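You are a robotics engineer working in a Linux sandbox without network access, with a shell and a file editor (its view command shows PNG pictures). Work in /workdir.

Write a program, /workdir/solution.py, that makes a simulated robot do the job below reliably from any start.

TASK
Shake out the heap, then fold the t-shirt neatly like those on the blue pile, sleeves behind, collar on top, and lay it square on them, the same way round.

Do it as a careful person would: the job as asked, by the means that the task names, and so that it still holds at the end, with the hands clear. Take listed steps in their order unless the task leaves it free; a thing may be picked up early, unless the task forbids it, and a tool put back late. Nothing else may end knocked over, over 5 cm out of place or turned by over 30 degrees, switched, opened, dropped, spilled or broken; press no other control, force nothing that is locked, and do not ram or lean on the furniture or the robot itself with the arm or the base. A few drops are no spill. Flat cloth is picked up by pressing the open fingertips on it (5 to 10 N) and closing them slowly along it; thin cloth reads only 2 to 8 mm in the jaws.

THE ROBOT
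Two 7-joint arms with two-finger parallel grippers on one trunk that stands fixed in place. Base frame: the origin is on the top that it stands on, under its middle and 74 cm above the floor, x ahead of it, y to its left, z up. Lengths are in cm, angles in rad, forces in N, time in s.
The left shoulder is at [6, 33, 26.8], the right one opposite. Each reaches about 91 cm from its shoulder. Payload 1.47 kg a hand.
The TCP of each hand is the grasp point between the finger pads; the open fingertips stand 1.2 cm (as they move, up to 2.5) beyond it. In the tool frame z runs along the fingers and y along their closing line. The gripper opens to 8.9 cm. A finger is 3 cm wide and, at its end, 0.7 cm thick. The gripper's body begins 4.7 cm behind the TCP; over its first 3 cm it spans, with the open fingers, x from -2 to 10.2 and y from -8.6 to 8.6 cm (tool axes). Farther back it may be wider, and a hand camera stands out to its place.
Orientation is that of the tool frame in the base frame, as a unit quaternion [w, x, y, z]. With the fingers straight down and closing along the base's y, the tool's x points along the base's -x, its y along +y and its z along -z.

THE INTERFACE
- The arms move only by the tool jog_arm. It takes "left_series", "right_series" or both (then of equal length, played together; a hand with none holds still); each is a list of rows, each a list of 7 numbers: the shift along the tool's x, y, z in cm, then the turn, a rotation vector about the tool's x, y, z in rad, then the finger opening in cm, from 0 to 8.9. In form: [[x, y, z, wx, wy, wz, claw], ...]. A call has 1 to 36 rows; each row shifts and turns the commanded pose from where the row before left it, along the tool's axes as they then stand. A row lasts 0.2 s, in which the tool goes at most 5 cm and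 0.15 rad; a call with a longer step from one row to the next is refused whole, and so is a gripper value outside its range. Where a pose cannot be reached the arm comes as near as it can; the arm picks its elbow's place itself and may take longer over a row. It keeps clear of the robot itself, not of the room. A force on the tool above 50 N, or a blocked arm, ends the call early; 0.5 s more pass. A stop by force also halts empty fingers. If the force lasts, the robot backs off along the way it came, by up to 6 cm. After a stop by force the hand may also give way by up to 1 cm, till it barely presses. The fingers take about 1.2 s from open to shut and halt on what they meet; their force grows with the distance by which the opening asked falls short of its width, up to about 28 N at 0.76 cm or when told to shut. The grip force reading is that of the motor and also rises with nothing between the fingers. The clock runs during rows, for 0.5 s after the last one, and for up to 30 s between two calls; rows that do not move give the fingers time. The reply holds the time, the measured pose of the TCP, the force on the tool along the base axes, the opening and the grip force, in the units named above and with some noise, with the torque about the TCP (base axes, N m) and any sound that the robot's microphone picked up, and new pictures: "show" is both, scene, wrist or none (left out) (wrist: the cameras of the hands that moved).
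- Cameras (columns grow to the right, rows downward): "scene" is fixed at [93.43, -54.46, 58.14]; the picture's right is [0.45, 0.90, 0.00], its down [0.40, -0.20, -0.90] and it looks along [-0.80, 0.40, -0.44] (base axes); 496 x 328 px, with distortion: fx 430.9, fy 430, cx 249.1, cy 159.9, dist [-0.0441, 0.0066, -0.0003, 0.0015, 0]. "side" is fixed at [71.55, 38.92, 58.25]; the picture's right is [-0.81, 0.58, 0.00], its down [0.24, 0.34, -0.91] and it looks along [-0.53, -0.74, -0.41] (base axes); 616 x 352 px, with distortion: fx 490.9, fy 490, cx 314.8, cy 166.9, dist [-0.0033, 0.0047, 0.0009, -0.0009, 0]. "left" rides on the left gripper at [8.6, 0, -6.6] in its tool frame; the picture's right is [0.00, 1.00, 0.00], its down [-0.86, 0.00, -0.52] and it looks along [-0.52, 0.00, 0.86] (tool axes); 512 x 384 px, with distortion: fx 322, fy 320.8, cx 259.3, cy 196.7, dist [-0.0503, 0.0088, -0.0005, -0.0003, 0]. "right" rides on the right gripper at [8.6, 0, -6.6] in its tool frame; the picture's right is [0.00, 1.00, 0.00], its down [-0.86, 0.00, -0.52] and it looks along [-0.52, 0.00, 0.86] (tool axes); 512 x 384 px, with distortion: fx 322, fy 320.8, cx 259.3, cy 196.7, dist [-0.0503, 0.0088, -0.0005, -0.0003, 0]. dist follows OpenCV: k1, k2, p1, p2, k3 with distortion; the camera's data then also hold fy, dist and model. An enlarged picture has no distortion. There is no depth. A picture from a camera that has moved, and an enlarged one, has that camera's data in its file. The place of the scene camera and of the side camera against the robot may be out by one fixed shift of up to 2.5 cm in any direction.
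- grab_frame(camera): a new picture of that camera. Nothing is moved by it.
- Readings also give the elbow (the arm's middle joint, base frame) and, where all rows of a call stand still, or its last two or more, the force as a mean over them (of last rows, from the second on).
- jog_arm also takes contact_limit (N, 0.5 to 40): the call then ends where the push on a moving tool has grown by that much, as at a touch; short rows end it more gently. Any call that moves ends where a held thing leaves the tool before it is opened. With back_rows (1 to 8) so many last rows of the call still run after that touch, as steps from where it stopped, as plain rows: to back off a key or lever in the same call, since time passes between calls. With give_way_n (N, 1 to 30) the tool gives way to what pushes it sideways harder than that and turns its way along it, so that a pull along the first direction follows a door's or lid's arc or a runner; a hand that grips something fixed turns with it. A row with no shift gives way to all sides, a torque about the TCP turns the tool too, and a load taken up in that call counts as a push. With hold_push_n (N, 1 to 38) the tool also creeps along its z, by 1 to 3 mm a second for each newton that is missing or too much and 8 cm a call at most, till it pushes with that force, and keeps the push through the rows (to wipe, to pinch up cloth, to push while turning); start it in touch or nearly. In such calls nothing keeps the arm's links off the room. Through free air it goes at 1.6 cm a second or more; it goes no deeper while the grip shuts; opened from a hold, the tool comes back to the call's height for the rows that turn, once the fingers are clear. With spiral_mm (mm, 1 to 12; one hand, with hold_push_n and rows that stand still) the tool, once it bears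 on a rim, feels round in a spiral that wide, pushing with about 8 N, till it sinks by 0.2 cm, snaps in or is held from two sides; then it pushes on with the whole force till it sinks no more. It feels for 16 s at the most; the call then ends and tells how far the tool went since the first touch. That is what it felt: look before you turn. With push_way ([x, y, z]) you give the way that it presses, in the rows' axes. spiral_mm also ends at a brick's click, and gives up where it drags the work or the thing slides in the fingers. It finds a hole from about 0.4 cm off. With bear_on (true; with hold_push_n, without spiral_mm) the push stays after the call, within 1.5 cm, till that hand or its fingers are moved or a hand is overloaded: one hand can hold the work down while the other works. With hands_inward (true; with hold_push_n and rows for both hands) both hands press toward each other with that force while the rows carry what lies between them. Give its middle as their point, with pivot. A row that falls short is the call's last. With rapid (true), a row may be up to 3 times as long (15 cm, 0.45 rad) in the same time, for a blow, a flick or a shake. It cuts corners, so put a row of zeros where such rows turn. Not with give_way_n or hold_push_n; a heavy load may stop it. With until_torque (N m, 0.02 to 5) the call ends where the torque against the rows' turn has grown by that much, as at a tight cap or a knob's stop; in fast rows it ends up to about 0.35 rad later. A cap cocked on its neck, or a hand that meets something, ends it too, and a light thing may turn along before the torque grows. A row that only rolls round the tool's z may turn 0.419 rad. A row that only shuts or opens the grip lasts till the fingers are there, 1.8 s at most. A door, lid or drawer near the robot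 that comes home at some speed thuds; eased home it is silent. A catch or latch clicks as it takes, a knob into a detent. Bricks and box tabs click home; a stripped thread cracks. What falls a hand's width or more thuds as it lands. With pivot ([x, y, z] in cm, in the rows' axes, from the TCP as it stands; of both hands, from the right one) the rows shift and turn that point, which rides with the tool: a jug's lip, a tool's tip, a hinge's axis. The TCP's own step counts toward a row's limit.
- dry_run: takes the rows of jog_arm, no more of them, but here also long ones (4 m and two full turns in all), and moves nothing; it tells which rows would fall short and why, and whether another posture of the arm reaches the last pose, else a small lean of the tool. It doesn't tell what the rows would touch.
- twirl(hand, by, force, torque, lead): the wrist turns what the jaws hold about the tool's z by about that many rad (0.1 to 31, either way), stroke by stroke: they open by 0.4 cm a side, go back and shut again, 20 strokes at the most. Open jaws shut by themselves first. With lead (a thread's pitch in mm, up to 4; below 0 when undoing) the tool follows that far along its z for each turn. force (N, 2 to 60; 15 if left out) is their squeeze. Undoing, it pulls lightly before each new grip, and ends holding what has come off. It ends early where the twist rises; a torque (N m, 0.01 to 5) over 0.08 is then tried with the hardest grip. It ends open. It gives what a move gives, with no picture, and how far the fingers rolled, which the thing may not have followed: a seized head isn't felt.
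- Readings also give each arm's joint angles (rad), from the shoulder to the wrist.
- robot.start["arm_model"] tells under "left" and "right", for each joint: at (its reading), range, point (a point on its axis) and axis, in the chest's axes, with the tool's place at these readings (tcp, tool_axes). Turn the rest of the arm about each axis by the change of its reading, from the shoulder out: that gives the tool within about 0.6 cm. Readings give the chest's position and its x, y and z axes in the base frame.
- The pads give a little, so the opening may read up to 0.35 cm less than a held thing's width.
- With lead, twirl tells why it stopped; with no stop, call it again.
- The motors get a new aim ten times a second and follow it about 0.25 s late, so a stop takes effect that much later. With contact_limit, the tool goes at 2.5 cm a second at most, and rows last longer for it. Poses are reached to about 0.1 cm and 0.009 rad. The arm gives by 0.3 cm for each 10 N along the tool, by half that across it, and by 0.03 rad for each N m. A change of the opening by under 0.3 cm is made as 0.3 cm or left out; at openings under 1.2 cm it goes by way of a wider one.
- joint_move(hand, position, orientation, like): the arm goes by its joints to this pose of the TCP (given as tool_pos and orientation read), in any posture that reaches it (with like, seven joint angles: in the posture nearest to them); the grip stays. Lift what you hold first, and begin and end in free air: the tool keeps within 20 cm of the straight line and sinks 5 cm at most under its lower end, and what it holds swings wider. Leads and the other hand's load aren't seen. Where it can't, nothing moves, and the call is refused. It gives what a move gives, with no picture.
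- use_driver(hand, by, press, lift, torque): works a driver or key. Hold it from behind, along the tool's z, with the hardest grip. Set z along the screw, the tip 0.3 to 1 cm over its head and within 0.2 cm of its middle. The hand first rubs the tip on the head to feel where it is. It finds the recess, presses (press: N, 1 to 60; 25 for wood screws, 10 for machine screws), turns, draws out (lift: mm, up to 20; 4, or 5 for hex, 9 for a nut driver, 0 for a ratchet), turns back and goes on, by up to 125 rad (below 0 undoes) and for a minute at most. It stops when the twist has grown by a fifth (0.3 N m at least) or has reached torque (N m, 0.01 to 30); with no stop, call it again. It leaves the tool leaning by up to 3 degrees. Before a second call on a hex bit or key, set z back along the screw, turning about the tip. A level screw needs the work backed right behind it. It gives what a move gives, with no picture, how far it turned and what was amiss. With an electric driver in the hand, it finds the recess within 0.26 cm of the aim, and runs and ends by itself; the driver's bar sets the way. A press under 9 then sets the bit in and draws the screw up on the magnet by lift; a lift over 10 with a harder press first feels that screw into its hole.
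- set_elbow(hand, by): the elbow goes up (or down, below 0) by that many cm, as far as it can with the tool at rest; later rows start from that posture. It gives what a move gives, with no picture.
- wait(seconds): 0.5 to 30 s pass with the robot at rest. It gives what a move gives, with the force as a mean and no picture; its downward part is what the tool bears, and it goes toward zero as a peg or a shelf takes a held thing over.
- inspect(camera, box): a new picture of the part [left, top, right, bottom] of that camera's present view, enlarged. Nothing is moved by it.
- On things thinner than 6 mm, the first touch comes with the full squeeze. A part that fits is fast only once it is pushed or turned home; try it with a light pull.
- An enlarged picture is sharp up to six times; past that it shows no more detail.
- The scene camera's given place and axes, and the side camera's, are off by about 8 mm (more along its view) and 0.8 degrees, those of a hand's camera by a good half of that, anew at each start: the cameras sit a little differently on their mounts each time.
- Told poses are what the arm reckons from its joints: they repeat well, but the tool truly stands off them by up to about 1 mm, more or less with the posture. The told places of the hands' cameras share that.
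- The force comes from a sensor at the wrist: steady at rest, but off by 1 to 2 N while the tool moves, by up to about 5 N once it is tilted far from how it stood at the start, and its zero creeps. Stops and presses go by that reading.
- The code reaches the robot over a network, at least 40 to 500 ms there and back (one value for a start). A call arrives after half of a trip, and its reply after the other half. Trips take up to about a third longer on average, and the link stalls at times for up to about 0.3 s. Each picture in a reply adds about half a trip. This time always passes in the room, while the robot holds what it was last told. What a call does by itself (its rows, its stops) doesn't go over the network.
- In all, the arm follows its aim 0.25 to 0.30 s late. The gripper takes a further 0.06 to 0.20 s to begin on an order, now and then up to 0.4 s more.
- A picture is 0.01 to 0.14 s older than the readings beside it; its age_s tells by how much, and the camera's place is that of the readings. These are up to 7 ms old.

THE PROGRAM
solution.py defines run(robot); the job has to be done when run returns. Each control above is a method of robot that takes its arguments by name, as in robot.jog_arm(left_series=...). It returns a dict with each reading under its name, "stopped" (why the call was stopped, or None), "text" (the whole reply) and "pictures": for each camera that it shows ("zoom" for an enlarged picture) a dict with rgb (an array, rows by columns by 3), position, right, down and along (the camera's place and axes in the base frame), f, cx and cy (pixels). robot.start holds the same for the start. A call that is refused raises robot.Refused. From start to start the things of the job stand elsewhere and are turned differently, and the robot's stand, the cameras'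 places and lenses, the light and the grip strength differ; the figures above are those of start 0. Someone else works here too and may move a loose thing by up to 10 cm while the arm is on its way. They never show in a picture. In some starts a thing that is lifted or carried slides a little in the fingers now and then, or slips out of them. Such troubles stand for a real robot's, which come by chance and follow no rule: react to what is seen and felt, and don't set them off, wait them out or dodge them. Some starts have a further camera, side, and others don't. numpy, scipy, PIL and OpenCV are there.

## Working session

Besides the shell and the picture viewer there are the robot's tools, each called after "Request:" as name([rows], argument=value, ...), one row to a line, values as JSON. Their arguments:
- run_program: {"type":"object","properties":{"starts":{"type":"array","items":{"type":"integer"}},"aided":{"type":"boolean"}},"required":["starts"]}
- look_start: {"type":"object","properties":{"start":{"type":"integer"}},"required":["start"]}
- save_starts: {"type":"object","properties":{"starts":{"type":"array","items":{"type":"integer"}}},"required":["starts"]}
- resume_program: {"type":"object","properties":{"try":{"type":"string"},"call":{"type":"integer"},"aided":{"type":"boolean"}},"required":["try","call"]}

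Start 0 reads:
t: 0.0
left_tool_pos: [46.23, -2.25, 27.6]
left_orientation: [0.0, 0.0, 1.0, 0.0]
left_force: [0.0, 0.0, 0.0]
left_wrist_torque: [0.0, 0.0, 0.0]
left_opening: 8.88
left_grip_force: 0.0
left_joint angles: [0.52, 0.201, 0.223, 1.66, -0.045, 1.286, -2.389]
left_elbow: [14.8, 26.6, 54.49]
right_tool_pos: [41.04, -49.9, 37.29]
right_orientation: [0.0, 0.001, 1.0, 0.0]
right_force: [0.0, 0.0, 0.0]
right_wrist_torque: [0.0, 0.0, 0.0]
right_opening: 8.88
right_grip_force: 0.1
right_joint angles: [-1.089, -0.344, 0.513, 1.92, 0.166, 1.525, 2.534]
right_elbow: [5.7, -26.91, 55.9]
chest position: [0.01, -0.01, 26.8]
chest axes: [[1.0, 0.0002, 0.0], [-0.0002, 1.0, 0.0], [0.0, 0.0, 1.0]]
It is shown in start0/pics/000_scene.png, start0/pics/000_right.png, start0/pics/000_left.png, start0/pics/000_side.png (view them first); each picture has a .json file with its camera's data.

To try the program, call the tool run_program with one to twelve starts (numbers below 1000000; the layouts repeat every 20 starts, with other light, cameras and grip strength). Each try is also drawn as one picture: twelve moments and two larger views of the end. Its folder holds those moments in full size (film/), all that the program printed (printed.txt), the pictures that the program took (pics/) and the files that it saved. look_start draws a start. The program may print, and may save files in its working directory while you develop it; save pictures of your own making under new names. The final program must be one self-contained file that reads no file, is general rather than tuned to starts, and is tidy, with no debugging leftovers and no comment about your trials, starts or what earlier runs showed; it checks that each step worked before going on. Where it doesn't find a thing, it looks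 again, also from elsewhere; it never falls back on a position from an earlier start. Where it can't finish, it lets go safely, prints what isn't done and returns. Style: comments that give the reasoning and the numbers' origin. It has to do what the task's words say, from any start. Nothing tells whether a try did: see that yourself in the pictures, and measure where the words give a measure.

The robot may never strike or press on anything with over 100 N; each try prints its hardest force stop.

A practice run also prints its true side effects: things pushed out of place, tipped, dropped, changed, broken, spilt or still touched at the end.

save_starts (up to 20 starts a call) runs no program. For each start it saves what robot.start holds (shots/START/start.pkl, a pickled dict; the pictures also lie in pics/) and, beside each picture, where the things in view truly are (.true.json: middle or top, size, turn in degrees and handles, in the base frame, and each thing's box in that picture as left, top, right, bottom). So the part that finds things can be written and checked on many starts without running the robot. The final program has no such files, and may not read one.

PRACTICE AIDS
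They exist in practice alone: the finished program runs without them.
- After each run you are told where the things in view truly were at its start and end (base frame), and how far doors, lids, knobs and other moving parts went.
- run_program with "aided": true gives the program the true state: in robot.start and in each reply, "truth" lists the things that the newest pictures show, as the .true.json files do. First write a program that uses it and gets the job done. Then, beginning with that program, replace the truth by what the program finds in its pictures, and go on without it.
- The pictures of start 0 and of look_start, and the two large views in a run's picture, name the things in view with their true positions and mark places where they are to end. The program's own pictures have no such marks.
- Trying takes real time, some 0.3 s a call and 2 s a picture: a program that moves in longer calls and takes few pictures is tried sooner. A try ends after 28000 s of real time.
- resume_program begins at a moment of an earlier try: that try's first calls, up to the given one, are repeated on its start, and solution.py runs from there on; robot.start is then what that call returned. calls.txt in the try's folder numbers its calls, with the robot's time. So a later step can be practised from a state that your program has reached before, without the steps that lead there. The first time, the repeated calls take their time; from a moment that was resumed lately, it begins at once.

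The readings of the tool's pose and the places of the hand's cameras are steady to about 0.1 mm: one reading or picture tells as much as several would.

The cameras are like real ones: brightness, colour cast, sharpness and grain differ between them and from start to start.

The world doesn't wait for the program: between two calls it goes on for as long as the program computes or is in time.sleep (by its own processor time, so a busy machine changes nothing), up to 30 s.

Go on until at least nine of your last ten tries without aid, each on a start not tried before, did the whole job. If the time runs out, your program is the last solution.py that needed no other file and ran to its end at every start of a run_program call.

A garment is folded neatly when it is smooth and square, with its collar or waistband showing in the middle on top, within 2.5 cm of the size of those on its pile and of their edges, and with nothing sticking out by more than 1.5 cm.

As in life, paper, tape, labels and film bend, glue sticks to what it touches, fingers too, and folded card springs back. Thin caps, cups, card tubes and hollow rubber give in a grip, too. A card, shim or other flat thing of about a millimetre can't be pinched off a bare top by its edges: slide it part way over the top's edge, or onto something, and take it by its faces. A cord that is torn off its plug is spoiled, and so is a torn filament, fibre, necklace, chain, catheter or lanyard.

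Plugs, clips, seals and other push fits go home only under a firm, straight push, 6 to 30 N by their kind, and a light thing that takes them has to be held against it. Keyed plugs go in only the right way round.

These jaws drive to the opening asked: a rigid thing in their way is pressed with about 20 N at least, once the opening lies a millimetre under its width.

```bash
cd /workdir; ls -laR . | head -100; nproc; free -g; python3 -c "import numpy, scipy, cv2, PIL; print(numpy.__version__, scipy.__version__, cv2.__version__)"; pip list 2>/dev/null
```

```text
.:
total 16
drwxr-xr-x  4 agent agent 4096 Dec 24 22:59 .
drwxr-xr-x 22 root  root  4096 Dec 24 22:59 ..
drwxr-xr-x  2 agent agent 4096 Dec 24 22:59 pics
drwxr-xr-x  3 agent agent 4096 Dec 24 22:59 start0

./pics:
total 8
drwxr-xr-x 2 agent agent 4096 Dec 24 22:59 .
drwxr-xr-x 4 agent agent 4096 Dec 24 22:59 ..

./start0:
total 12
drwxr-xr-x 3 agent agent 4096 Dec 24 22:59 .
drwxr-xr-x 4 agent agent 4096 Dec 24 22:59 ..
drwxr-xr-x 2 agent agent 4096 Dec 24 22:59 pics

./start0/pics:
total 1048
drwxr-xr-x 2 agent agent   4096 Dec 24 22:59 .
drwxr-xr-x 3 agent agent   4096 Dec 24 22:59 ..
-rw-r--r-- 1 agent agent    272 Jan  1  1970 000_left.json
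-rw-r--r-- 1 agent agent 230269 Jan  1  1970 000_left.png
-rw-r--r-- 1 agent agent    271 Jan  1  1970 000_right.json
-rw-r--r-- 1 agent agent 275516 Jan  1  1970 000_right.png
-rw-r--r-- 1 agent agent    271 Jan  1  1970 000_scene.json
-rw-r--r-- 1 agent agent 232812 Jan  1  1970 000_scene.png
-rw-r--r-- 1 agent agent    270 Jan  1  1970 000_side.json
-rw-r--r-- 1 agent agent 302191 Jan  1  1970 000_side.png
2
               total        used        free      shared  buff/cache   available
Mem:               3           0           3           0           0           3
Swap:              0           0           0
2.3.5 1.16.1 4.12.0
```

View /workdir/start0/pics/000_scene.png

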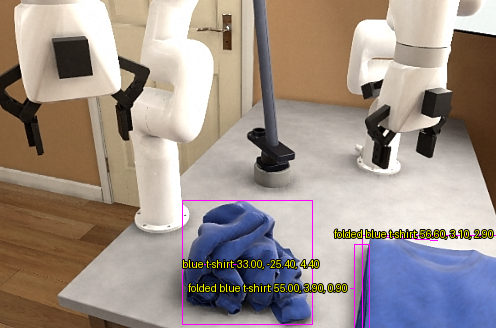

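View /workdir/start0/pics/000_side.png

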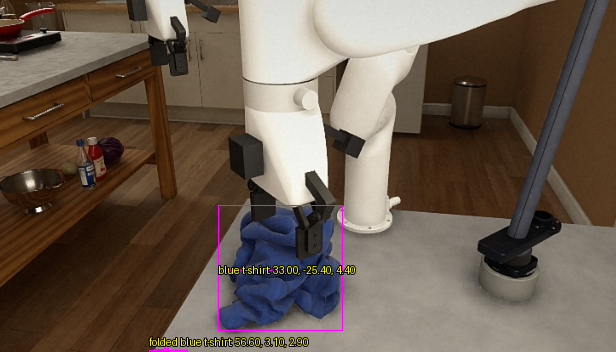

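View /workdir/start0/pics/000_left.png

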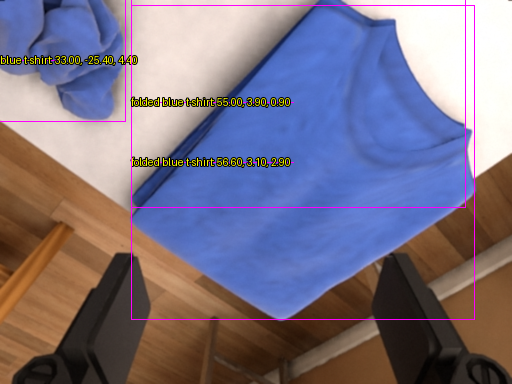

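View /workdir/start0/pics/000_right.png

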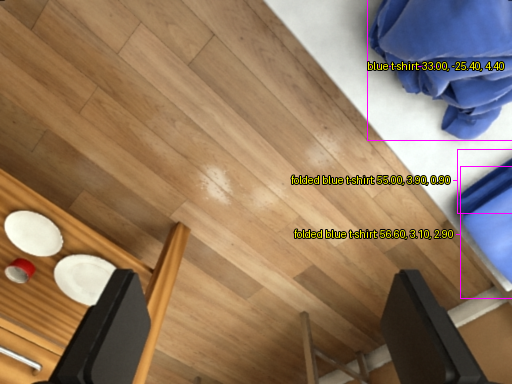

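Request:
save_starts(starts=[0,1,2,3,4,5,6,7,8,9,10,11,12,13,14,15,16,17,18,19])

```text
shots/0: start.pkl, pics/000_scene.true.json, pics/000_right.true.json, pics/000_left.true.json, pics/000_side.true.json
shots/1: start.pkl, pics/000_scene.true.json, pics/000_right.true.json, pics/000_left.true.json, pics/000_side.true.json
shots/2: start.pkl, pics/000_scene.true.json, pics/000_right.true.json, pics/000_left.true.json, pics/000_side.true.json
shots/3: start.pkl, pics/000_scene.true.json, pics/000_right.true.json, pics/000_left.true.json, pics/000_side.true.json
shots/4: start.pkl, pics/000_scene.true.json, pics/000_right.true.json, pics/000_left.true.json, pics/000_side.true.json
shots/5: start.pkl, pics/000_scene.true.json, pics/000_right.true.json, pics/000_left.true.json, pics/000_side.true.json
shots/6: start.pkl, pics/000_scene.true.json, pics/000_right.true.json, pics/000_left.true.json, pics/000_side.true.json
shots/7: start.pkl, pics/000_scene.true.json, pics/000_right.true.json, pics/000_left.true.json, pics/000_side.true.json
shots/8: start.pkl, pics/000_scene.true.json, pics/000_right.true.json, pics/000_left.true.json, pics/000_side.true.json
shots/9: start.pkl, pics/000_scene.true.json, pics/000_right.true.json, pics/000_left.true.json, pics/000_side.true.json
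shots/10: start.pkl, pics/000_scene.true.json, pics/000_right.true.json, pics/000_left.true.json, pics/000_side.true.json
shots/11: start.pkl, pics/000_scene.true.json, pics/000_right.true.json, pics/000_left.true.json, pics/000_side.true.json
shots/12: start.pkl, pics/000_scene.true.json, pics/000_right.true.json, pics/000_left.true.json, pics/000_side.true.json
shots/13: start.pkl, pics/000_scene.true.json, pics/000_right.true.json, pics/000_left.true.json, pics/000_side.true.json
shots/14: start.pkl, pics/000_scene.true.json, pics/000_right.true.json, pics/000_left.true.json, pics/000_side.true.json
shots/15: start.pkl, pics/000_scene.true.json, pics/000_right.true.json, pics/000_left.true.json, pics/000_side.true.json
shots/16: start.pkl, pics/000_scene.true.json, pics/000_right.true.json, pics/000_left.true.json, pics/000_side.true.json
shots/17: start.pkl, pics/000_scene.true.json, pics/000_right.true.json, pics/000_left.true.json, pics/000_side.true.json
shots/18: start.pkl, pics/000_scene.true.json, pics/000_right.true.json, pics/000_left.true.json, pics/000_side.true.json
shots/19: start.pkl, pics/000_scene.true.json, pics/000_right.true.json, pics/000_left.true.json, pics/000_side.true.json
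```

```bash
cd /workdir; for f in start0/pics/*.json; do echo $f; cat $f; echo; done
```

```text
start0/pics/000_left.json
{"position": [37.58, -2.35, 34.19], "right": [0.0011, 1.0, 0.0008], "down": [0.8565, -0.0014, 0.5161], "along": [0.5161, 0.0001, -0.8565], "f": 322.0, "cx": 259.3, "cy": 196.7, "fy": 320.8, "dist": [-0.0503, 0.0088, -0.0005, -0.0003, 0], "model": "radial", "age_s": 0.038}
start0/pics/000_right.json
{"position": [32.37, -49.85, 43.9], "right": [0.0022, 1.0, 0.0011], "down": [0.8566, -0.0024, 0.516], "along": [0.516, -0.0002, -0.8566], "f": 322.0, "cx": 259.3, "cy": 196.7, "fy": 320.8, "dist": [-0.0503, 0.0088, -0.0005, -0.0003, 0], "model": "radial", "age_s": 0.034}
start0/pics/000_scene.json
{"position": [93.43, -54.46, 58.14], "right": [0.445, 0.8955, 0.0], "down": [0.3964, -0.197, -0.8967], "along": [-0.803, 0.3991, -0.4426], "f": 430.9, "cx": 249.1, "cy": 159.9, "fy": 430.0, "dist": [-0.0441, 0.0066, -0.0003, 0.0015, 0], "model": "radial", "age_s": 0.035}
start0/pics/000_side.json
{"position": [71.55, 38.92, 58.25], "right": [-0.8145, 0.5801, 0.0], "down": [0.2393, 0.336, -0.911], "along": [-0.5285, -0.742, -0.4125], "f": 490.9, "cx": 314.8, "cy": 166.9, "fy": 490.0, "dist": [-0.0033, 0.0047, 0.0009, -0.0009, 0], "model": "radial", "age_s": 0.02}
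```

```bash
cd /workdir; ls -R shots/0; cat shots/0/pics/*.true.json; python3 -c "
import pickle
d=pickle.load(open('shots/0/start.pkl','rb'))
for k,v in d.items():
    if k=='pictures':
        for c,p in v.items(): print(c,{a:(b if a!='rgb' else b.shape) for a,b in p.items()})
    else: print(k,':',v)
"
```

```text
shots/0:
pics
start.pkl

shots/0/pics:
000_left.json
000_left.png
000_left.true.json
000_right.json
000_right.png
000_right.true.json
000_scene.json
000_scene.png
000_scene.true.json
000_side.json
000_side.png
000_side.true.json
{"time_s": 0.0, "things": [{"name": "blue t-shirt", "centre": [33.0, -25.4, 4.4], "corners": [[34.7, -36.8, 0.3], [47.8, -19.1, 0.7], [30.0, -12.6, 0.9], [23.2, -26.5, 6.2]], "top_z": 14.5, "own_corners": [[40.4, -31.2, 0.5], [30.9, -26.1, 0.2], [47.7, -21.5, 1.2], [33.9, -34.5, 0.1]], "lies_open": 0.12, "neck": [27.1, -15.4, 0.4], "box": [-7, -3, 125, 121]}, {"name": "folded blue t-shirt", "centre": [56.6, 3.1, 2.9], "size": [28.6, 37.2, 2.0], "yaw": 46.0, "tilt": 0, "foot_top_z": [2.0, 3.9], "box": [131, 5, 474, 319]}, {"name": "folded blue t-shirt", "centre": [55.0, 3.9, 0.9], "size": [28.6, 37.2, 2.0], "yaw": 44.0, "tilt": 0, "foot_top_z": [-0.4, 2.2], "box": [131, -4, 465, 207]}]}{"time_s": 0.0, "things": [{"name": "blue t-shirt", "centre": [33.0, -25.4, 4.4], "corners": [[34.7, -36.8, 0.3], [47.8, -19.1, 0.7], [30.0, -12.6, 0.9], [23.2, -26.5, 6.2]], "top_z": 14.5, "own_corners": [[40.4, -31.2, 0.5], [30.9, -26.1, 0.2], [47.7, -21.5, 1.2], [33.9, -34.5, 0.1]], "lies_open": 0.12, "neck": [27.1, -15.4, 0.4], "box": [367, -4, 525, 140]}, {"name": "folded blue t-shirt", "centre": [56.6, 3.1, 2.9], "size": [28.6, 37.2, 2.0], "yaw": 46.0, "tilt": 0, "foot_top_z": [2.0, 3.9], "box": [460, 166, 525, 298]}, {"name": "folded blue t-shirt",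 "centre": [55.0, 3.9, 0.9], "size": [28.6, 37.2, 2.0], "yaw": 44.0, "tilt": 0, "foot_top_z": [-0.4, 2.2], "box": [457, 149, 525, 213]}]}{"time_s": 0.0, "things": [{"name": "blue t-shirt", "centre": [33.0, -25.4, 4.4], "corners": [[34.7, -36.8, 0.3], [47.8, -19.1, 0.7], [30.0, -12.6, 0.9], [23.2, -26.5, 6.2]], "top_z": 14.5, "own_corners": [[40.4, -31.2, 0.5], [30.9, -26.1, 0.2], [47.7, -21.5, 1.2], [33.9, -34.5, 0.1]], "lies_open": 0.12, "neck": [27.1, -15.4, 0.4], "box": [182, 200, 312, 324]}, {"name": "folded blue t-shirt", "centre": [56.6, 3.1, 2.9], "size": [28.6, 37.2, 2.0], "yaw": 46.0, "tilt": 0, "foot_top_z": [2.0, 3.9], "box": [362, 235, 512, 332]}, {"name": "folded blue t-shirt", "centre": [55.0, 3.9, 0.9], "size": [28.6, 37.2, 2.0], "yaw": 44.0, "tilt": 0, "foot_top_z": [-0.4, 2.2], "box": [354, 244, 369, 332]}]}{"time_s": 0.0, "things": [{"name": "blue t-shirt", "centre": [33.0, -25.4, 4.4], "corners": [[34.7, -36.8, 0.3], [47.8, -19.1, 0.7], [30.0, -12.6, 0.9], [23.2, -26.5, 6.2]], "top_z": 14.5, "own_corners": [[40.4, -31.2, 0.5], [30.9, -26.1, 0.2], [47.7, -21.5, 1.2], [33.9, -34.5, 0.1]], "lies_open": 0.12, "neck": [27.1, -15.4, 0.4], "box": [218, 205, 342, 330]}, {"name": "folded blue t-shirt", "centre": [56.6, 3.1, 2.9], "size": [28.6, 37.2, 2.0], "yaw": 46.0, "tilt": 0, "foot_top_z": [2.0, 3.9], "box": [149, 350, 187, 354]}, {"name": "folded blue t-shirt", "centre": [55.0, 3.9, 0.9], "size": [28.6, 37.2, 2.0], "yaw": 44.0, "tilt": 0, "foot_top_z": [-0.4, 2.2]}]}stopped : None
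text : t: 0.0
left_tool_pos: [46.23, -2.25, 27.6]
left_orientation: [0.0, 0.0, 1.0, 0.0]
left_force: [0.0, 0.0, 0.0]
left_wrist_torque: [0.0, 0.0, 0.0]
left_opening: 8.88
left_grip_force: 0.0
left_joint angles: [0.52, 0.201, 0.223, 1.66, -0.045, 1.286, -2.389]
left_elbow: [14.8, 26.6, 54.49]
right_tool_pos: [41.04, -49.9, 37.29]
right_orientation: [0.0, 0.001, 1.0, 0.0]
right_force: [0.0, 0.0, 0.0]
right_wrist_torque: [0.0, 0.0, 0.0]
right_opening: 8.88
right_grip_force: 0.1
right_joint angles: [-1.089, -0.344, 0.513, 1.92, 0.166, 1.525, 2.534]
right_elbow: [5.7, -26.91, 55.9]
chest position: [0.01, -0.01, 26.8]
chest axes: [[1.0, 0.0002, 0.0], [-0.0002, 1.0, 0.0], [0.0, 0.0, 1.0]]
t : 0.0
left_tool_pos : [46.23, -2.25, 27.6]
left_orientation : [0.0, 0.0, 1.0, 0.0]
left_force : [0.0, 0.0, 0.0]
left_wrist_torque : [0.0, 0.0, 0.0]
left_opening : 8.88
left_grip_force : 0.0
left_joint angles : [0.52, 0.201, 0.223, 1.66, -0.045, 1.286, -2.389]
left_elbow : [14.8, 26.6, 54.49]
right_tool_pos : [41.04, -49.9, 37.29]
right_orientation : [0.0, 0.001, 1.0, 0.0]
right_force : [0.0, 0.0, 0.0]
right_wrist_torque : [0.0, 0.0, 0.0]
right_opening : 8.88
right_grip_force : 0.1
right_joint angles : [-1.089, -0.344, 0.513, 1.92, 0.166, 1.525, 2.534]
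right_elbow : [5.7, -26.91, 55.9]
chest position : [0.01, -0.01, 26.8]
chest axes : [[1.0, 0.0002, 0.0], [-0.0002, 1.0, 0.0], [0.0, 0.0, 1.0]]
scene {'position': array([ 93.43, -54.46,  58.14]), 'right': array([0.445 , 0.8955, 0.    ]), 'down': array([ 0.3964, -0.197 , -0.8967]), 'along': array([-0.803 ,  0.3991, -0.4426]), 'f': 430.9, 'cx': 249.1, 'cy': 159.9, 'fy': 430.0, 'dist': array([-0.0441,  0.0066, -0.0003,  0.0015,  0.    ]), 'model': 'radial', 'age_s': 0.035, 'rgb': (328, 496, 3)}
right {'position': array([ 32.37, -49.85,  43.9 ]), 'right': array([0.0022, 1.    , 0.0011]), 'down': array([ 0.8566, -0.0024,  0.516 ]), 'along': array([ 5.160e-01, -2.000e-04, -8.566e-01]), 'f': 322.0, 'cx': 259.3, 'cy': 196.7, 'fy': 320.8, 'dist': array([-0.0503,  0.0088, -0.0005, -0.0003,  0.    ]), 'model': 'radial', 'age_s': 0.034, 'rgb': (384, 512, 3)}
left {'position': array([37.58, -2.35, 34.19]), 'right': array([1.1e-03, 1.0e+00, 8.0e-04]), 'down': array([ 0.8565, -0.0014,  0.5161]), 'along': array([ 5.161e-01,  1.000e-04, -8.565e-01]), 'f': 322.0, 'cx': 259.3, 'cy': 196.7, 'fy': 320.8, 'dist': array([-0.0503,  0.0088, -0.0005, -0.0003,  0.    ]), 'model': 'radial', 'age_s': 0.038, 'rgb': (384, 512, 3)}
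side {'position': array([71.55, 38.92, 58.25]), 'right': array([-0.8145,  0.5801,  0.    ]), 'down': array([ 0.2393,  0.336 , -0.911 ]), 'along': array([-0.5285, -0.742 , -0.4125]), 'f': 490.9, 'cx': 314.8, 'cy': 166.9, 'fy': 490.0, 'dist': array([-0.0033,  0.0047,  0.0009, -0.0009,  0.    ]), 'model': 'radial', 'age_s': 0.02, 'rgb': (352, 616, 3)}
arm_model : {'left': {'at': [0.52028, 0.20019, 0.2234, 1.66033, -0.04573, 1.28613, -2.3897], 'range': [[-3.05433, 3.05433], [-2.02458, 2.05949], [-3.05433, 3.05433], [-0.05236, 3.15905], [-3.05433, 3.05433], [-1.65806, 3.10669], [-3.05433, 3.05433]], 'point': [[6.0, 33.0, 0.0], [6.0, 33.0, 0.0], [11.06, 30.1, 28.72], [14.83, 26.6, 27.7], [40.67, 2.92, 25.51], [40.67, 2.92, 25.51], [46.22, -2.28, 15.81]], 'axis': [[0.0, 0.0, -1.0], [0.4971, 0.8677, 0.0], [-0.1726, 0.0989, -0.98], [0.6731, 0.7383, -0.0441], [-0.7008, 0.6557, 0.2809], [0.6832, 0.7303, -0.0001], [0.0001, 0.0001, 1.0]], 'slides': [False, False, False, False, False, False, False], 'tcp': [46.21, -2.28, 0.83], 'tool_axes': [[-1.0, 0.0002, 0.0001], [0.0002, 1.0, -0.0001], [-0.0001, -0.0001, -1.0]]}, 'right': {'at': [-1.08874, -0.34418, 0.51313, 1.92021, 0.16668, 1.52507, 2.53439], 'range': [[-3.05433, 3.05433], [-2.02458, 2.05949], [-3.05433, 3.05433], [-0.05236, 3.15905], [-3.05433, 3.05433], [-1.65806, 3.10669], [-3.05433, 3.05433]], 'point': [[6.0, -33.0, 0.0], [6.0, -33.0, 0.0], [1.42, -24.24, 27.59], [5.7, -26.86, 29.13], [34.79, -45.57, 35.18], [34.79, -45.57, 35.18], [41.02, -49.92, 25.48]], 'axis': [[0.0, 0.0, 1.0], [0.8861, 0.4636, 0.0], [-0.1564, 0.299, 0.9414], [0.5577, 0.8134, -0.1656], [0.8195, -0.5713, -0.0461], [0.5719, 0.8203, 0.0], [-0.0004, 0.0003, -1.0]], 'slides': [False, False, False, False, False, False, False], 'tcp': [41.01, -49.91, 10.5], 'tool_axes':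 [[-1.0, 0.0016, 0.0004], [0.0016, 1.0, 0.0003], [-0.0004, 0.0003, -1.0]]}}
```

```bash
cd /workdir; mkdir -p v; python3 -c "
import pickle, json, glob, numpy as np, cv2
for s in range(20):
    d=pickle.load(open(f'shots/{s}/start.pkl','rb'))
    th={}
    for f in glob.glob(f'shots/{s}/pics/*.true.json'):
        j=json.load(open(f))
        for t in (j if isinstance(j,list) else j.get('things',[])):
            t=dict(t); t.pop('box',None); th[json.dumps(t)]=1
    print(s, d['left_tool_pos'], d['right_tool_pos'], d['pictures']['scene']['position'], d['pictures'].get('side',{}).get('position'))
    for t in th: print('   ',t)
for cam in ['scene','side','left','right']:
    ims=[]
    for s in range(20):
        d=pickle.load(open(f'shots/{s}/start.pkl','rb'))
        im=cv2.resize(d['pictures'][cam]['rgb'],(400,280),interpolation=cv2.INTER_AREA)[:,:,::-1].copy()
        cv2.putText(im,str(s),(5,20),0,0.7,(0,255,255),2)
        ims.append(im)
    cv2.imwrite(f'v/all_{cam}.jpg',np.vstack([np.hstack(ims[i*4:i*4+4]) for i in range(5)]))
"
```

```text
0 [46.23, -2.25, 27.6] [41.04, -49.9, 37.29] [ 93.43 -54.46  58.14] [71.55 38.92 58.25]
    {"name": "blue t-shirt", "centre": [33.0, -25.4, 4.4], "corners": [[34.7, -36.8, 0.3], [47.8, -19.1, 0.7], [30.0, -12.6, 0.9], [23.2, -26.5, 6.2]], "top_z": 14.5, "own_corners": [[40.4, -31.2, 0.5], [30.9, -26.1, 0.2], [47.7, -21.5, 1.2], [33.9, -34.5, 0.1]], "lies_open": 0.12, "neck": [27.1, -15.4, 0.4]}
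    {"name": "folded blue t-shirt", "centre": [56.6, 3.1, 2.9], "size": [28.6, 37.2, 2.0], "yaw": 46.0, "tilt": 0, "foot_top_z": [2.0, 3.9]}
    {"name": "folded blue t-shirt", "centre": [55.0, 3.9, 0.9], "size": [28.6, 37.2, 2.0], "yaw": 44.0, "tilt": 0, "foot_top_z": [-0.4, 2.2]}
1 [45.05, 10.35, 27.52] [38.28, -26.0, 30.05] [115.98   2.26  74.65] [ 75.39 -41.41  56.08]
    {"name": "blue t-shirt", "centre": [46.9, -10.2, 4.4], "corners": [[55.8, -17.4, 0.3], [53.5, 4.5, 0.7], [38.5, 0.1, 0.2], [40.5, -17.7, 6.2]], "top_z": 14.4, "own_corners": [[56.3, -9.4, 0.5], [45.8, -12.1, 0.2], [55.1, 2.6, 1.2], [53.7, -16.3, 0.1]], "lies_open": 0.12, "neck": [35.8, -6.8, 0.4]}
    {"name": "folded blue t-shirt", "centre": [42.9, 27.2, 2.9], "size": [28.6, 37.2, 2.0], "yaw": 89.0, "tilt": 0, "foot_top_z": [2.0, 3.9]}
    {"name": "folded blue t-shirt", "centre": [41.2, 27.0, 0.9], "size": [28.6, 37.2, 2.0], "yaw": 86.0, "tilt": 0, "foot_top_z": [-0.4, 2.2]}
2 [38.15, 9.07, 30.18] [34.8, -17.94, 32.76] [77.35 -2.92 69.15] [128.89  -1.17 123.61]
    {"name": "blue t-shirt", "centre": [47.7, -9.5, 4.4], "corners": [[56.9, -16.4, 0.3], [53.7, 5.4, 0.7], [36.5, -2.5, 0.9], [41.5, -17.3, 6.2]], "top_z": 14.5, "own_corners": [[57.1, -8.4, 0.5], [46.7, -11.5, 0.2], [55.4, 3.5, 1.2], [54.7, -15.4, 0.1]], "lies_open": 0.12, "neck": [36.5, -6.6, 0.4]}
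    {"name": "folded blue t-shirt", "centre": [35.0, 27.3, 2.9], "size": [28.6, 37.2, 2.0], "yaw": 88.0, "tilt": 0, "foot_top_z": [2.0, 3.9]}
    {"name": "folded blue t-shirt", "centre": [33.3, 27.2, 0.9], "size": [28.6, 37.2, 2.0], "yaw": 86.0, "tilt": 0, "foot_top_z": [-0.4, 2.2]}
3 [36.82, 13.23, 30.8] [34.56, -18.45, 33.9] [ 64.29 -20.45  71.97] [  1.   -27.15  72.18]
    {"name": "blue t-shirt", "centre": [38.9, -11.1, 4.4], "corners": [[48.1, 2.1, 0.7], [32.5, 0.5, 0.2], [31.2, -17.2, 6.2], [46.3, -19.9, 0.3]], "top_z": 14.4, "own_corners": [[48.3, -12.1, 0.5], [37.4, -12.8, 0.2], [49.3, 0.0, 1.2], [44.4, -18.3, 0.1]], "lies_open": 0.12, "neck": [28.6, -5.8, 0.4]}
    {"name": "folded blue t-shirt", "centre": [41.3, 28.9, 2.9], "size": [28.6, 37.2, 2.0], "yaw": 92.0, "tilt": 0, "foot_top_z": [2.0, 3.9]}
    {"name": "folded blue t-shirt", "centre": [39.6, 28.3, 0.9], "size": [28.6, 37.2, 2.0], "yaw": 89.0, "tilt": 0, "foot_top_z": [-0.4, 2.2]}
4 [45.38, -9.03, 28.09] [44.21, -46.36, 28.48] [ 75.93 -45.51  74.24] [87.11 15.85 57.07]
    {"name": "blue t-shirt", "centre": [32.5, -26.3, 4.4], "corners": [[32.8, -37.8, 0.3], [47.9, -21.7, 0.7], [31.0, -13.2, 0.9], [22.6, -26.3, 6.2]], "top_z": 14.4, "own_corners": [[39.2, -33.0, 0.4], [30.3, -26.7, 0.2], [47.5, -24.1, 1.2], [32.3, -35.4, 0.1]], "lies_open": 0.12, "neck": [27.8, -15.7, 0.4]}
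    {"name": "folded blue t-shirt", "centre": [54.9, 5.8, 2.9], "size": [28.6, 37.2, 2.0], "yaw": 48.0, "tilt": 0, "foot_top_z": [2.0, 3.9]}
    {"name": "folded blue t-shirt", "centre": [53.3, 6.4, 0.9], "size": [28.6, 37.2, 2.0], "yaw": 45.0, "tilt": 0, "foot_top_z": [-0.4, 2.2]}
5 [37.19, 12.31, 38.14] [38.83, -25.17, 31.78] [87.63 -7.75 64.75] [100.54  53.81  72.84]
    {"name": "blue t-shirt", "centre": [51.7, -10.5, 4.4], "corners": [[60.8, -17.5, 0.3], [57.9, 4.4, 0.7], [40.6, -3.3, 0.9], [45.4, -18.1, 6.2]], "top_z": 14.4, "own_corners": [[61.1, -9.5, 0.4], [50.6, -12.4, 0.2], [59.5, 2.5, 1.2], [58.6, -16.3, 0.1]], "lies_open": 0.12, "neck": [40.5, -7.4, 0.4]}
    {"name": "folded blue t-shirt", "centre": [36.1, 28.3, 2.9], "size": [28.6, 37.2, 2.0], "yaw": 94.0, "tilt": 0, "foot_top_z": [2.0, 3.9]}
    {"name": "folded blue t-shirt", "centre": [34.6, 27.4, 0.9], "size": [28.6, 37.2, 2.0], "yaw": 91.0, "tilt": 0, "foot_top_z": [-0.4, 2.2]}
6 [44.72, 12.04, 27.7] [38.47, -25.63, 34.85] [63.91 38.17 56.48] [100.48 -56.73  74.88]
    {"name": "blue t-shirt", "centre": [38.6, -10.3, 4.4], "corners": [[47.9, -17.1, 0.3], [44.4, 4.7, 0.7], [29.7, -0.6, 0.2], [32.6, -18.2, 6.1]], "top_z": 14.4, "own_corners": [[48.0, -9.0, 0.5], [37.7, -12.3, 0.2], [46.1, 2.9, 1.2], [45.8, -16.0, 0.1]], "lies_open": 0.12, "neck": [27.4, -7.6, 0.4]}
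    {"name": "folded blue t-shirt", "centre": [42.3, 28.5, 2.9], "size": [28.6, 37.2, 2.0], "yaw": 90.0, "tilt": 0, "foot_top_z": [2.0, 3.9]}
    {"name": "folded blue t-shirt", "centre": [40.6, 28.2, 0.9], "size": [28.6, 37.2, 2.0], "yaw": 87.0, "tilt": 0, "foot_top_z": [-0.4, 2.2]}
7 [36.55, 14.25, 31.68] [41.46, -20.56, 28.88] [97.97 -7.77 93.07] [ -2.37 -31.96  67.99]
    {"name": "blue t-shirt", "centre": [39.7, -10.4, 4.4], "corners": [[47.5, 3.6, 0.7], [32.2, 0.5, 0.2], [32.7, -17.4, 6.2], [48.0, -18.4, 0.3]], "top_z": 14.5, "own_corners": [[49.2, -10.5, 0.5], [38.5, -12.2, 0.2], [48.9, 1.6, 1.2], [46.0, -17.1, 0.1]], "lies_open": 0.12, "neck": [29.0, -6.2, 0.4]}
    {"name": "folded blue t-shirt", "centre": [40.5, 27.0, 2.9], "size": [28.6, 37.2, 2.0], "yaw": 87.0, "tilt": 0, "foot_top_z": [2.0, 3.9]}
    {"name": "folded blue t-shirt", "centre": [38.8, 27.1, 0.9], "size": [28.6, 37.2, 2.0], "yaw": 84.0, "tilt": 0, "foot_top_z": [-0.4, 2.2]}
8 [38.62, 6.38, 33.09] [41.0, -21.45, 28.67] [-10.88 -40.5   59.53] [65.23 25.41 59.25]
    {"name": "blue t-shirt", "centre": [36.8, -12.6, 4.4], "corners": [[45.6, 1.0, 0.7], [30.1, -1.2, 0.2], [29.4, -19.0, 6.2], [44.6, -21.1, 0.3]], "top_z": 14.4, "own_corners": [[46.3, -13.2, 0.4], [35.5, -14.3, 0.2], [46.8, -1.1, 1.2], [42.7, -19.6, 0.1]], "lies_open": 0.12, "neck": [26.4, -7.6, 0.4]}
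    {"name": "folded blue t-shirt", "centre": [34.7, 27.9, 2.9], "size": [28.6, 37.2, 2.0], "yaw": 90.0, "tilt": 0, "foot_top_z": [2.0, 3.9]}
    {"name": "folded blue t-shirt", "centre": [33.0, 27.5, 0.9], "size": [28.6, 37.2, 2.0], "yaw": 88.0, "tilt": 0, "foot_top_z": [-0.4, 2.2]}
9 [31.93, -2.9, 38.55] [38.02, -51.55, 29.82] [ 81.9  -42.75  68.14] [67.83 14.14 68.14]
    {"name": "blue t-shirt", "centre": [34.1, -31.6, 4.4], "corners": [[37.0, -42.7, 0.3], [48.1, -23.6, 0.7], [33.4, -18.4, 0.2], [24.5, -33.8, 6.2]], "top_z": 14.5, "own_corners": [[42.2, -36.5, 0.5], [32.1, -32.5, 0.2], [48.2, -26.1, 1.2], [36.0, -40.5, 0.1]], "lies_open": 0.12, "neck": [27.1, -22.3, 0.4]}
    {"name": "folded blue t-shirt", "centre": [55.9, -2.3, 2.9], "size": [28.6, 37.2, 2.0], "yaw": 47.0, "tilt": 0, "foot_top_z": [2.0, 3.9]}
    {"name": "folded blue t-shirt", "centre": [54.3, -1.6, 0.9], "size": [28.6, 37.2, 2.0], "yaw": 45.0, "tilt": 0, "foot_top_z": [-0.4, 2.2]}
10 [37.07, 12.6, 33.78] [42.25, -25.8, 31.89] [ 70.8  -23.89  71.34] [ 12.85 -46.88  71.53]
    {"name": "blue t-shirt", "centre": [40.5, -11.5, 4.4], "corners": [[49.5, 1.9, 0.7], [31.0, -2.3, 0.9], [32.9, -17.8, 6.2], [48.0, -20.1, 0.2]], "top_z": 14.4, "own_corners": [[49.9, -12.4, 0.5], [39.1, -13.2, 0.2], [50.7, -0.3, 1.2], [46.2, -18.6, 0.1]], "lies_open": 0.12, "neck": [30.2, -6.3, 0.4]}
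    {"name": "folded blue t-shirt", "centre": [36.3, 28.0, 2.9], "size": [28.6, 37.2, 2.0], "yaw": 90.0, "tilt": 0, "foot_top_z": [2.0, 3.9]}
    {"name": "folded blue t-shirt", "centre": [34.6, 27.7, 0.9], "size": [28.6, 37.2, 2.0], "yaw": 87.0, "tilt": 0, "foot_top_z": [-0.4, 2.2]}
11 [37.02, 12.73, 31.6] [40.73, -22.01, 27.94] [67.78  5.51 71.44] [ -2.66 -30.39  69.06]
    {"name": "blue t-shirt", "centre": [40.8, -10.1, 4.4], "corners": [[50.7, -16.0, 0.3], [45.2, 5.4, 0.7], [28.9, -4.4, 0.9], [35.6, -18.5, 6.2]], "top_z": 14.4, "own_corners": [[50.0, -8.0, 0.5], [40.0, -12.2, 0.2], [47.0, 3.7, 1.2], [48.5, -15.1, 0.1]], "lies_open": 0.12, "neck": [29.4, -8.5, 0.4]}
    {"name": "folded blue t-shirt", "centre": [40.0, 27.0, 2.9], "size": [28.6, 37.2, 2.0], "yaw": 89.0, "tilt": 0, "foot_top_z": [2.0, 3.9]}
    {"name": "folded blue t-shirt", "centre": [38.3, 26.7, 0.9], "size": [28.6, 37.2, 2.0], "yaw": 87.0, "tilt": 0, "foot_top_z": [-0.4, 2.2]}
12 [38.2, 8.7, 38.29] [34.87, -17.8, 35.87] [ 69.17 -18.69  74.12] [ 91.67 -61.28 135.39]
    {"name": "blue t-shirt", "centre": [46.7, -12.5, 4.4], "corners": [[54.6, 1.5, 0.7], [39.3, -1.6, 0.2], [39.6, -19.4, 6.1], [54.9, -20.6, 0.3]], "top_z": 14.4, "own_corners": [[56.1, -12.7, 0.5], [45.4, -14.3, 0.2], [56.0, -0.6, 1.2], [52.9, -19.2, 0.1]], "lies_open": 0.12, "neck": [36.0, -8.2, 0.4]}
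    {"name": "folded blue t-shirt", "centre": [45.0, 27.0, 2.9], "size": [28.6, 37.2, 2.0], "yaw": 87.0, "tilt": 0, "foot_top_z": [2.0, 3.9]}
    {"name": "folded blue t-shirt", "centre": [43.4, 27.1, 0.9], "size": [28.6, 37.2, 2.0], "yaw": 84.0, "tilt": 0, "foot_top_z": [-0.4, 2.2]}
13 [37.35, 11.74, 32.82] [41.4, -20.59, 31.15] [ 83.15 -10.13  62.24] [ -0.31 -30.77  71.44]
    {"name": "blue t-shirt", "centre": [47.5, -9.6, 4.4], "corners": [[58.1, 2.5, 0.7], [42.5, 2.6, 0.2], [39.2, -14.9, 6.2], [53.9, -19.1, 0.3]], "top_z": 14.4, "own_corners": [[56.7, -11.6, 0.5], [45.9, -11.1, 0.2], [59.0, 0.2, 1.2], [52.2, -17.4, 0.1]], "lies_open": 0.12, "neck": [37.9, -3.2, 0.4]}
    {"name": "folded blue t-shirt", "centre": [40.4, 27.9, 2.9], "size": [28.6, 37.2, 2.0], "yaw": 89.0, "tilt": 0, "foot_top_z": [2.0, 3.9]}
    {"name": "folded blue t-shirt", "centre": [38.7, 27.7, 0.9], "size": [28.6, 37.2, 2.0], "yaw": 87.0, "tilt": 0, "foot_top_z": [-0.4, 2.2]}
14 [46.19, -2.53, 31.47] [33.95, -47.9, 36.93] [ 85.76 -39.25  71.07] [  0.4  -60.31  71.06]
    {"name": "blue t-shirt", "centre": [40.0, -33.3, 4.4], "corners": [[43.6, -44.2, 0.3], [53.6, -24.6, 0.7], [38.6, -20.2, 0.2], [30.6, -36.1, 6.2]], "top_z": 14.4, "own_corners": [[48.4, -37.8, 0.4], [38.1, -34.3, 0.2], [53.9, -27.0, 1.2], [42.4, -42.1, 0.1]], "lies_open": 0.12, "neck": [32.6, -24.5, 0.4]}
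    {"name": "folded blue t-shirt", "centre": [59.2, 1.3, 2.9], "size": [28.6, 37.2, 2.0], "yaw": 50.0, "tilt": 0, "foot_top_z": [2.0, 3.9]}
    {"name": "folded blue t-shirt", "centre": [57.4, 1.6, 0.9], "size": [28.6, 37.2, 2.0], "yaw": 47.0, "tilt": 0, "foot_top_z": [-0.4, 2.2]}
15 [38.33, 8.21, 29.73] [38.07, -26.18, 34.53] [ 83.49 -24.89  54.1 ] [84.46 57.56 71.64]
    {"name": "blue t-shirt", "centre": [38.9, -9.9, 4.4], "corners": [[49.4, -14.5, 0.3], [41.3, 6.0, 0.7], [28.1, -2.3, 0.2], [34.7, -18.8, 6.2]], "top_z": 14.4, "own_corners": [[47.8, -6.6, 0.4], [38.3, -12.0, 0.2], [43.3, 4.6, 1.2], [47.1, -13.9, 0.1]], "lies_open": 0.12, "neck": [27.3, -9.6, 0.4]}
    {"name": "folded blue t-shirt", "centre": [39.9, 26.9, 2.9], "size": [28.6, 37.2, 2.0], "yaw": 86.0, "tilt": 0, "foot_top_z": [2.0, 3.9]}
    {"name": "folded blue t-shirt", "centre": [38.3, 27.1, 0.9], "size": [28.6, 37.2, 2.0], "yaw": 83.0, "tilt": 0, "foot_top_z": [-0.4, 2.2]}
16 [38.17, 8.67, 34.39] [32.75, -21.53, 37.2] [ 80.8  -17.45  60.02] [73.95 55.21 86.  ]
    {"name": "blue t-shirt", "centre": [44.0, -10.9, 4.4], "corners": [[54.6, -15.4, 0.3], [46.3, 5.1, 0.7], [33.1, -3.3, 0.2], [39.9, -19.8, 6.2]], "top_z": 14.4, "own_corners": [[52.8, -7.5, 0.5], [43.5, -13.0, 0.2], [48.3, 3.7, 1.2], [52.2, -14.8, 0.1]], "lies_open": 0.12, "neck": [32.4, -10.7, 0.4]}
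    {"name": "folded blue t-shirt", "centre": [42.9, 28.2, 2.9], "size": [28.6, 37.2, 2.0], "yaw": 92.0, "tilt": 0, "foot_top_z": [2.0, 3.9]}
    {"name": "folded blue t-shirt", "centre": [41.1, 27.6, 0.9], "size": [28.6, 37.2, 2.0], "yaw": 89.0, "tilt": 0, "foot_top_z": [-0.4, 2.2]}
17 [38.68, -6.13, 30.31] [32.71, -48.8, 38.55] [ 79.32 -46.12  70.33] [ -8.8  -54.35  76.46]
    {"name": "blue t-shirt", "centre": [25.1, -27.6, 4.4], "corners": [[29.4, -38.3, 0.3], [38.1, -18.0, 0.7], [22.8, -14.6, 0.2], [15.8, -31.0, 6.1]], "top_z": 14.4, "own_corners": [[33.7, -31.6, 0.5], [23.2, -28.7, 0.2], [38.5, -20.4, 1.2], [28.1, -36.3, 0.1]], "lies_open": 0.12, "neck": [17.1, -19.3, 0.4]}
    {"name": "folded blue t-shirt", "centre": [53.1, 0.7, 2.9], "size": [28.6, 37.2, 2.0], "yaw": 49.0, "tilt": 0, "foot_top_z": [2.0, 3.9]}
    {"name": "folded blue t-shirt", "centre": [51.4, 1.1, 0.9], "size": [28.6, 37.2, 2.0], "yaw": 46.0, "tilt": 0, "foot_top_z": [-0.4, 2.2]}
18 [36.62, 13.82, 34.05] [39.35, -24.18, 30.24] [ 71.98 -19.25  69.91] [  4.43 -35.38  72.89]
    {"name": "blue t-shirt", "centre": [43.9, -12.5, 4.4], "corners": [[52.0, 1.3, 0.7], [36.6, -1.5, 0.2], [36.7, -19.3, 6.2], [52.0, -20.7, 0.3]], "top_z": 14.5, "own_corners": [[53.3, -12.8, 0.4], [42.6, -14.3, 0.2], [53.3, -0.7, 1.2], [50.0, -19.3, 0.1]], "lies_open": 0.12, "neck": [33.2, -8.1, 0.4]}
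    {"name": "folded blue t-shirt", "centre": [39.7, 29.0, 2.9], "size": [28.6, 37.2, 2.0], "yaw": 92.0, "tilt": 0, "foot_top_z": [2.0, 3.9]}
    {"name": "folded blue t-shirt", "centre": [38.0, 28.4, 0.9], "size": [28.6, 37.2, 2.0], "yaw": 89.0, "tilt": 0, "foot_top_z": [-0.4, 2.2]}
19 [37.68, 10.63, 35.66] [35.1, -17.34, 33.64] [ 84.45 -12.04  52.81] [56.08 38.46 61.34]
    {"name": "blue t-shirt", "centre": [36.5, -9.2, 4.4], "corners": [[46.2, -15.3, 0.3], [41.3, 6.2, 0.7], [27.0, 0.0, 0.2], [30.9, -17.3, 6.2]], "top_z": 14.5, "own_corners": [[45.7, -7.3, 0.5], [35.6, -11.2, 0.2], [43.1, 4.5, 1.2], [43.9, -14.4, 0.1]], "lies_open": 0.12, "neck": [25.1, -7.1, 0.4]}
    {"name": "folded blue t-shirt", "centre": [42.2, 28.8, 2.9], "size": [28.6, 37.2, 2.0], "yaw": 91.0, "tilt": 0, "foot_top_z": [2.0, 3.9]}
    {"name": "folded blue t-shirt", "centre": [40.5, 28.3, 0.9], "size": [28.6, 37.2, 2.0], "yaw": 89.0, "tilt": 0, "foot_top_z": [-0.4, 2.2]}
```

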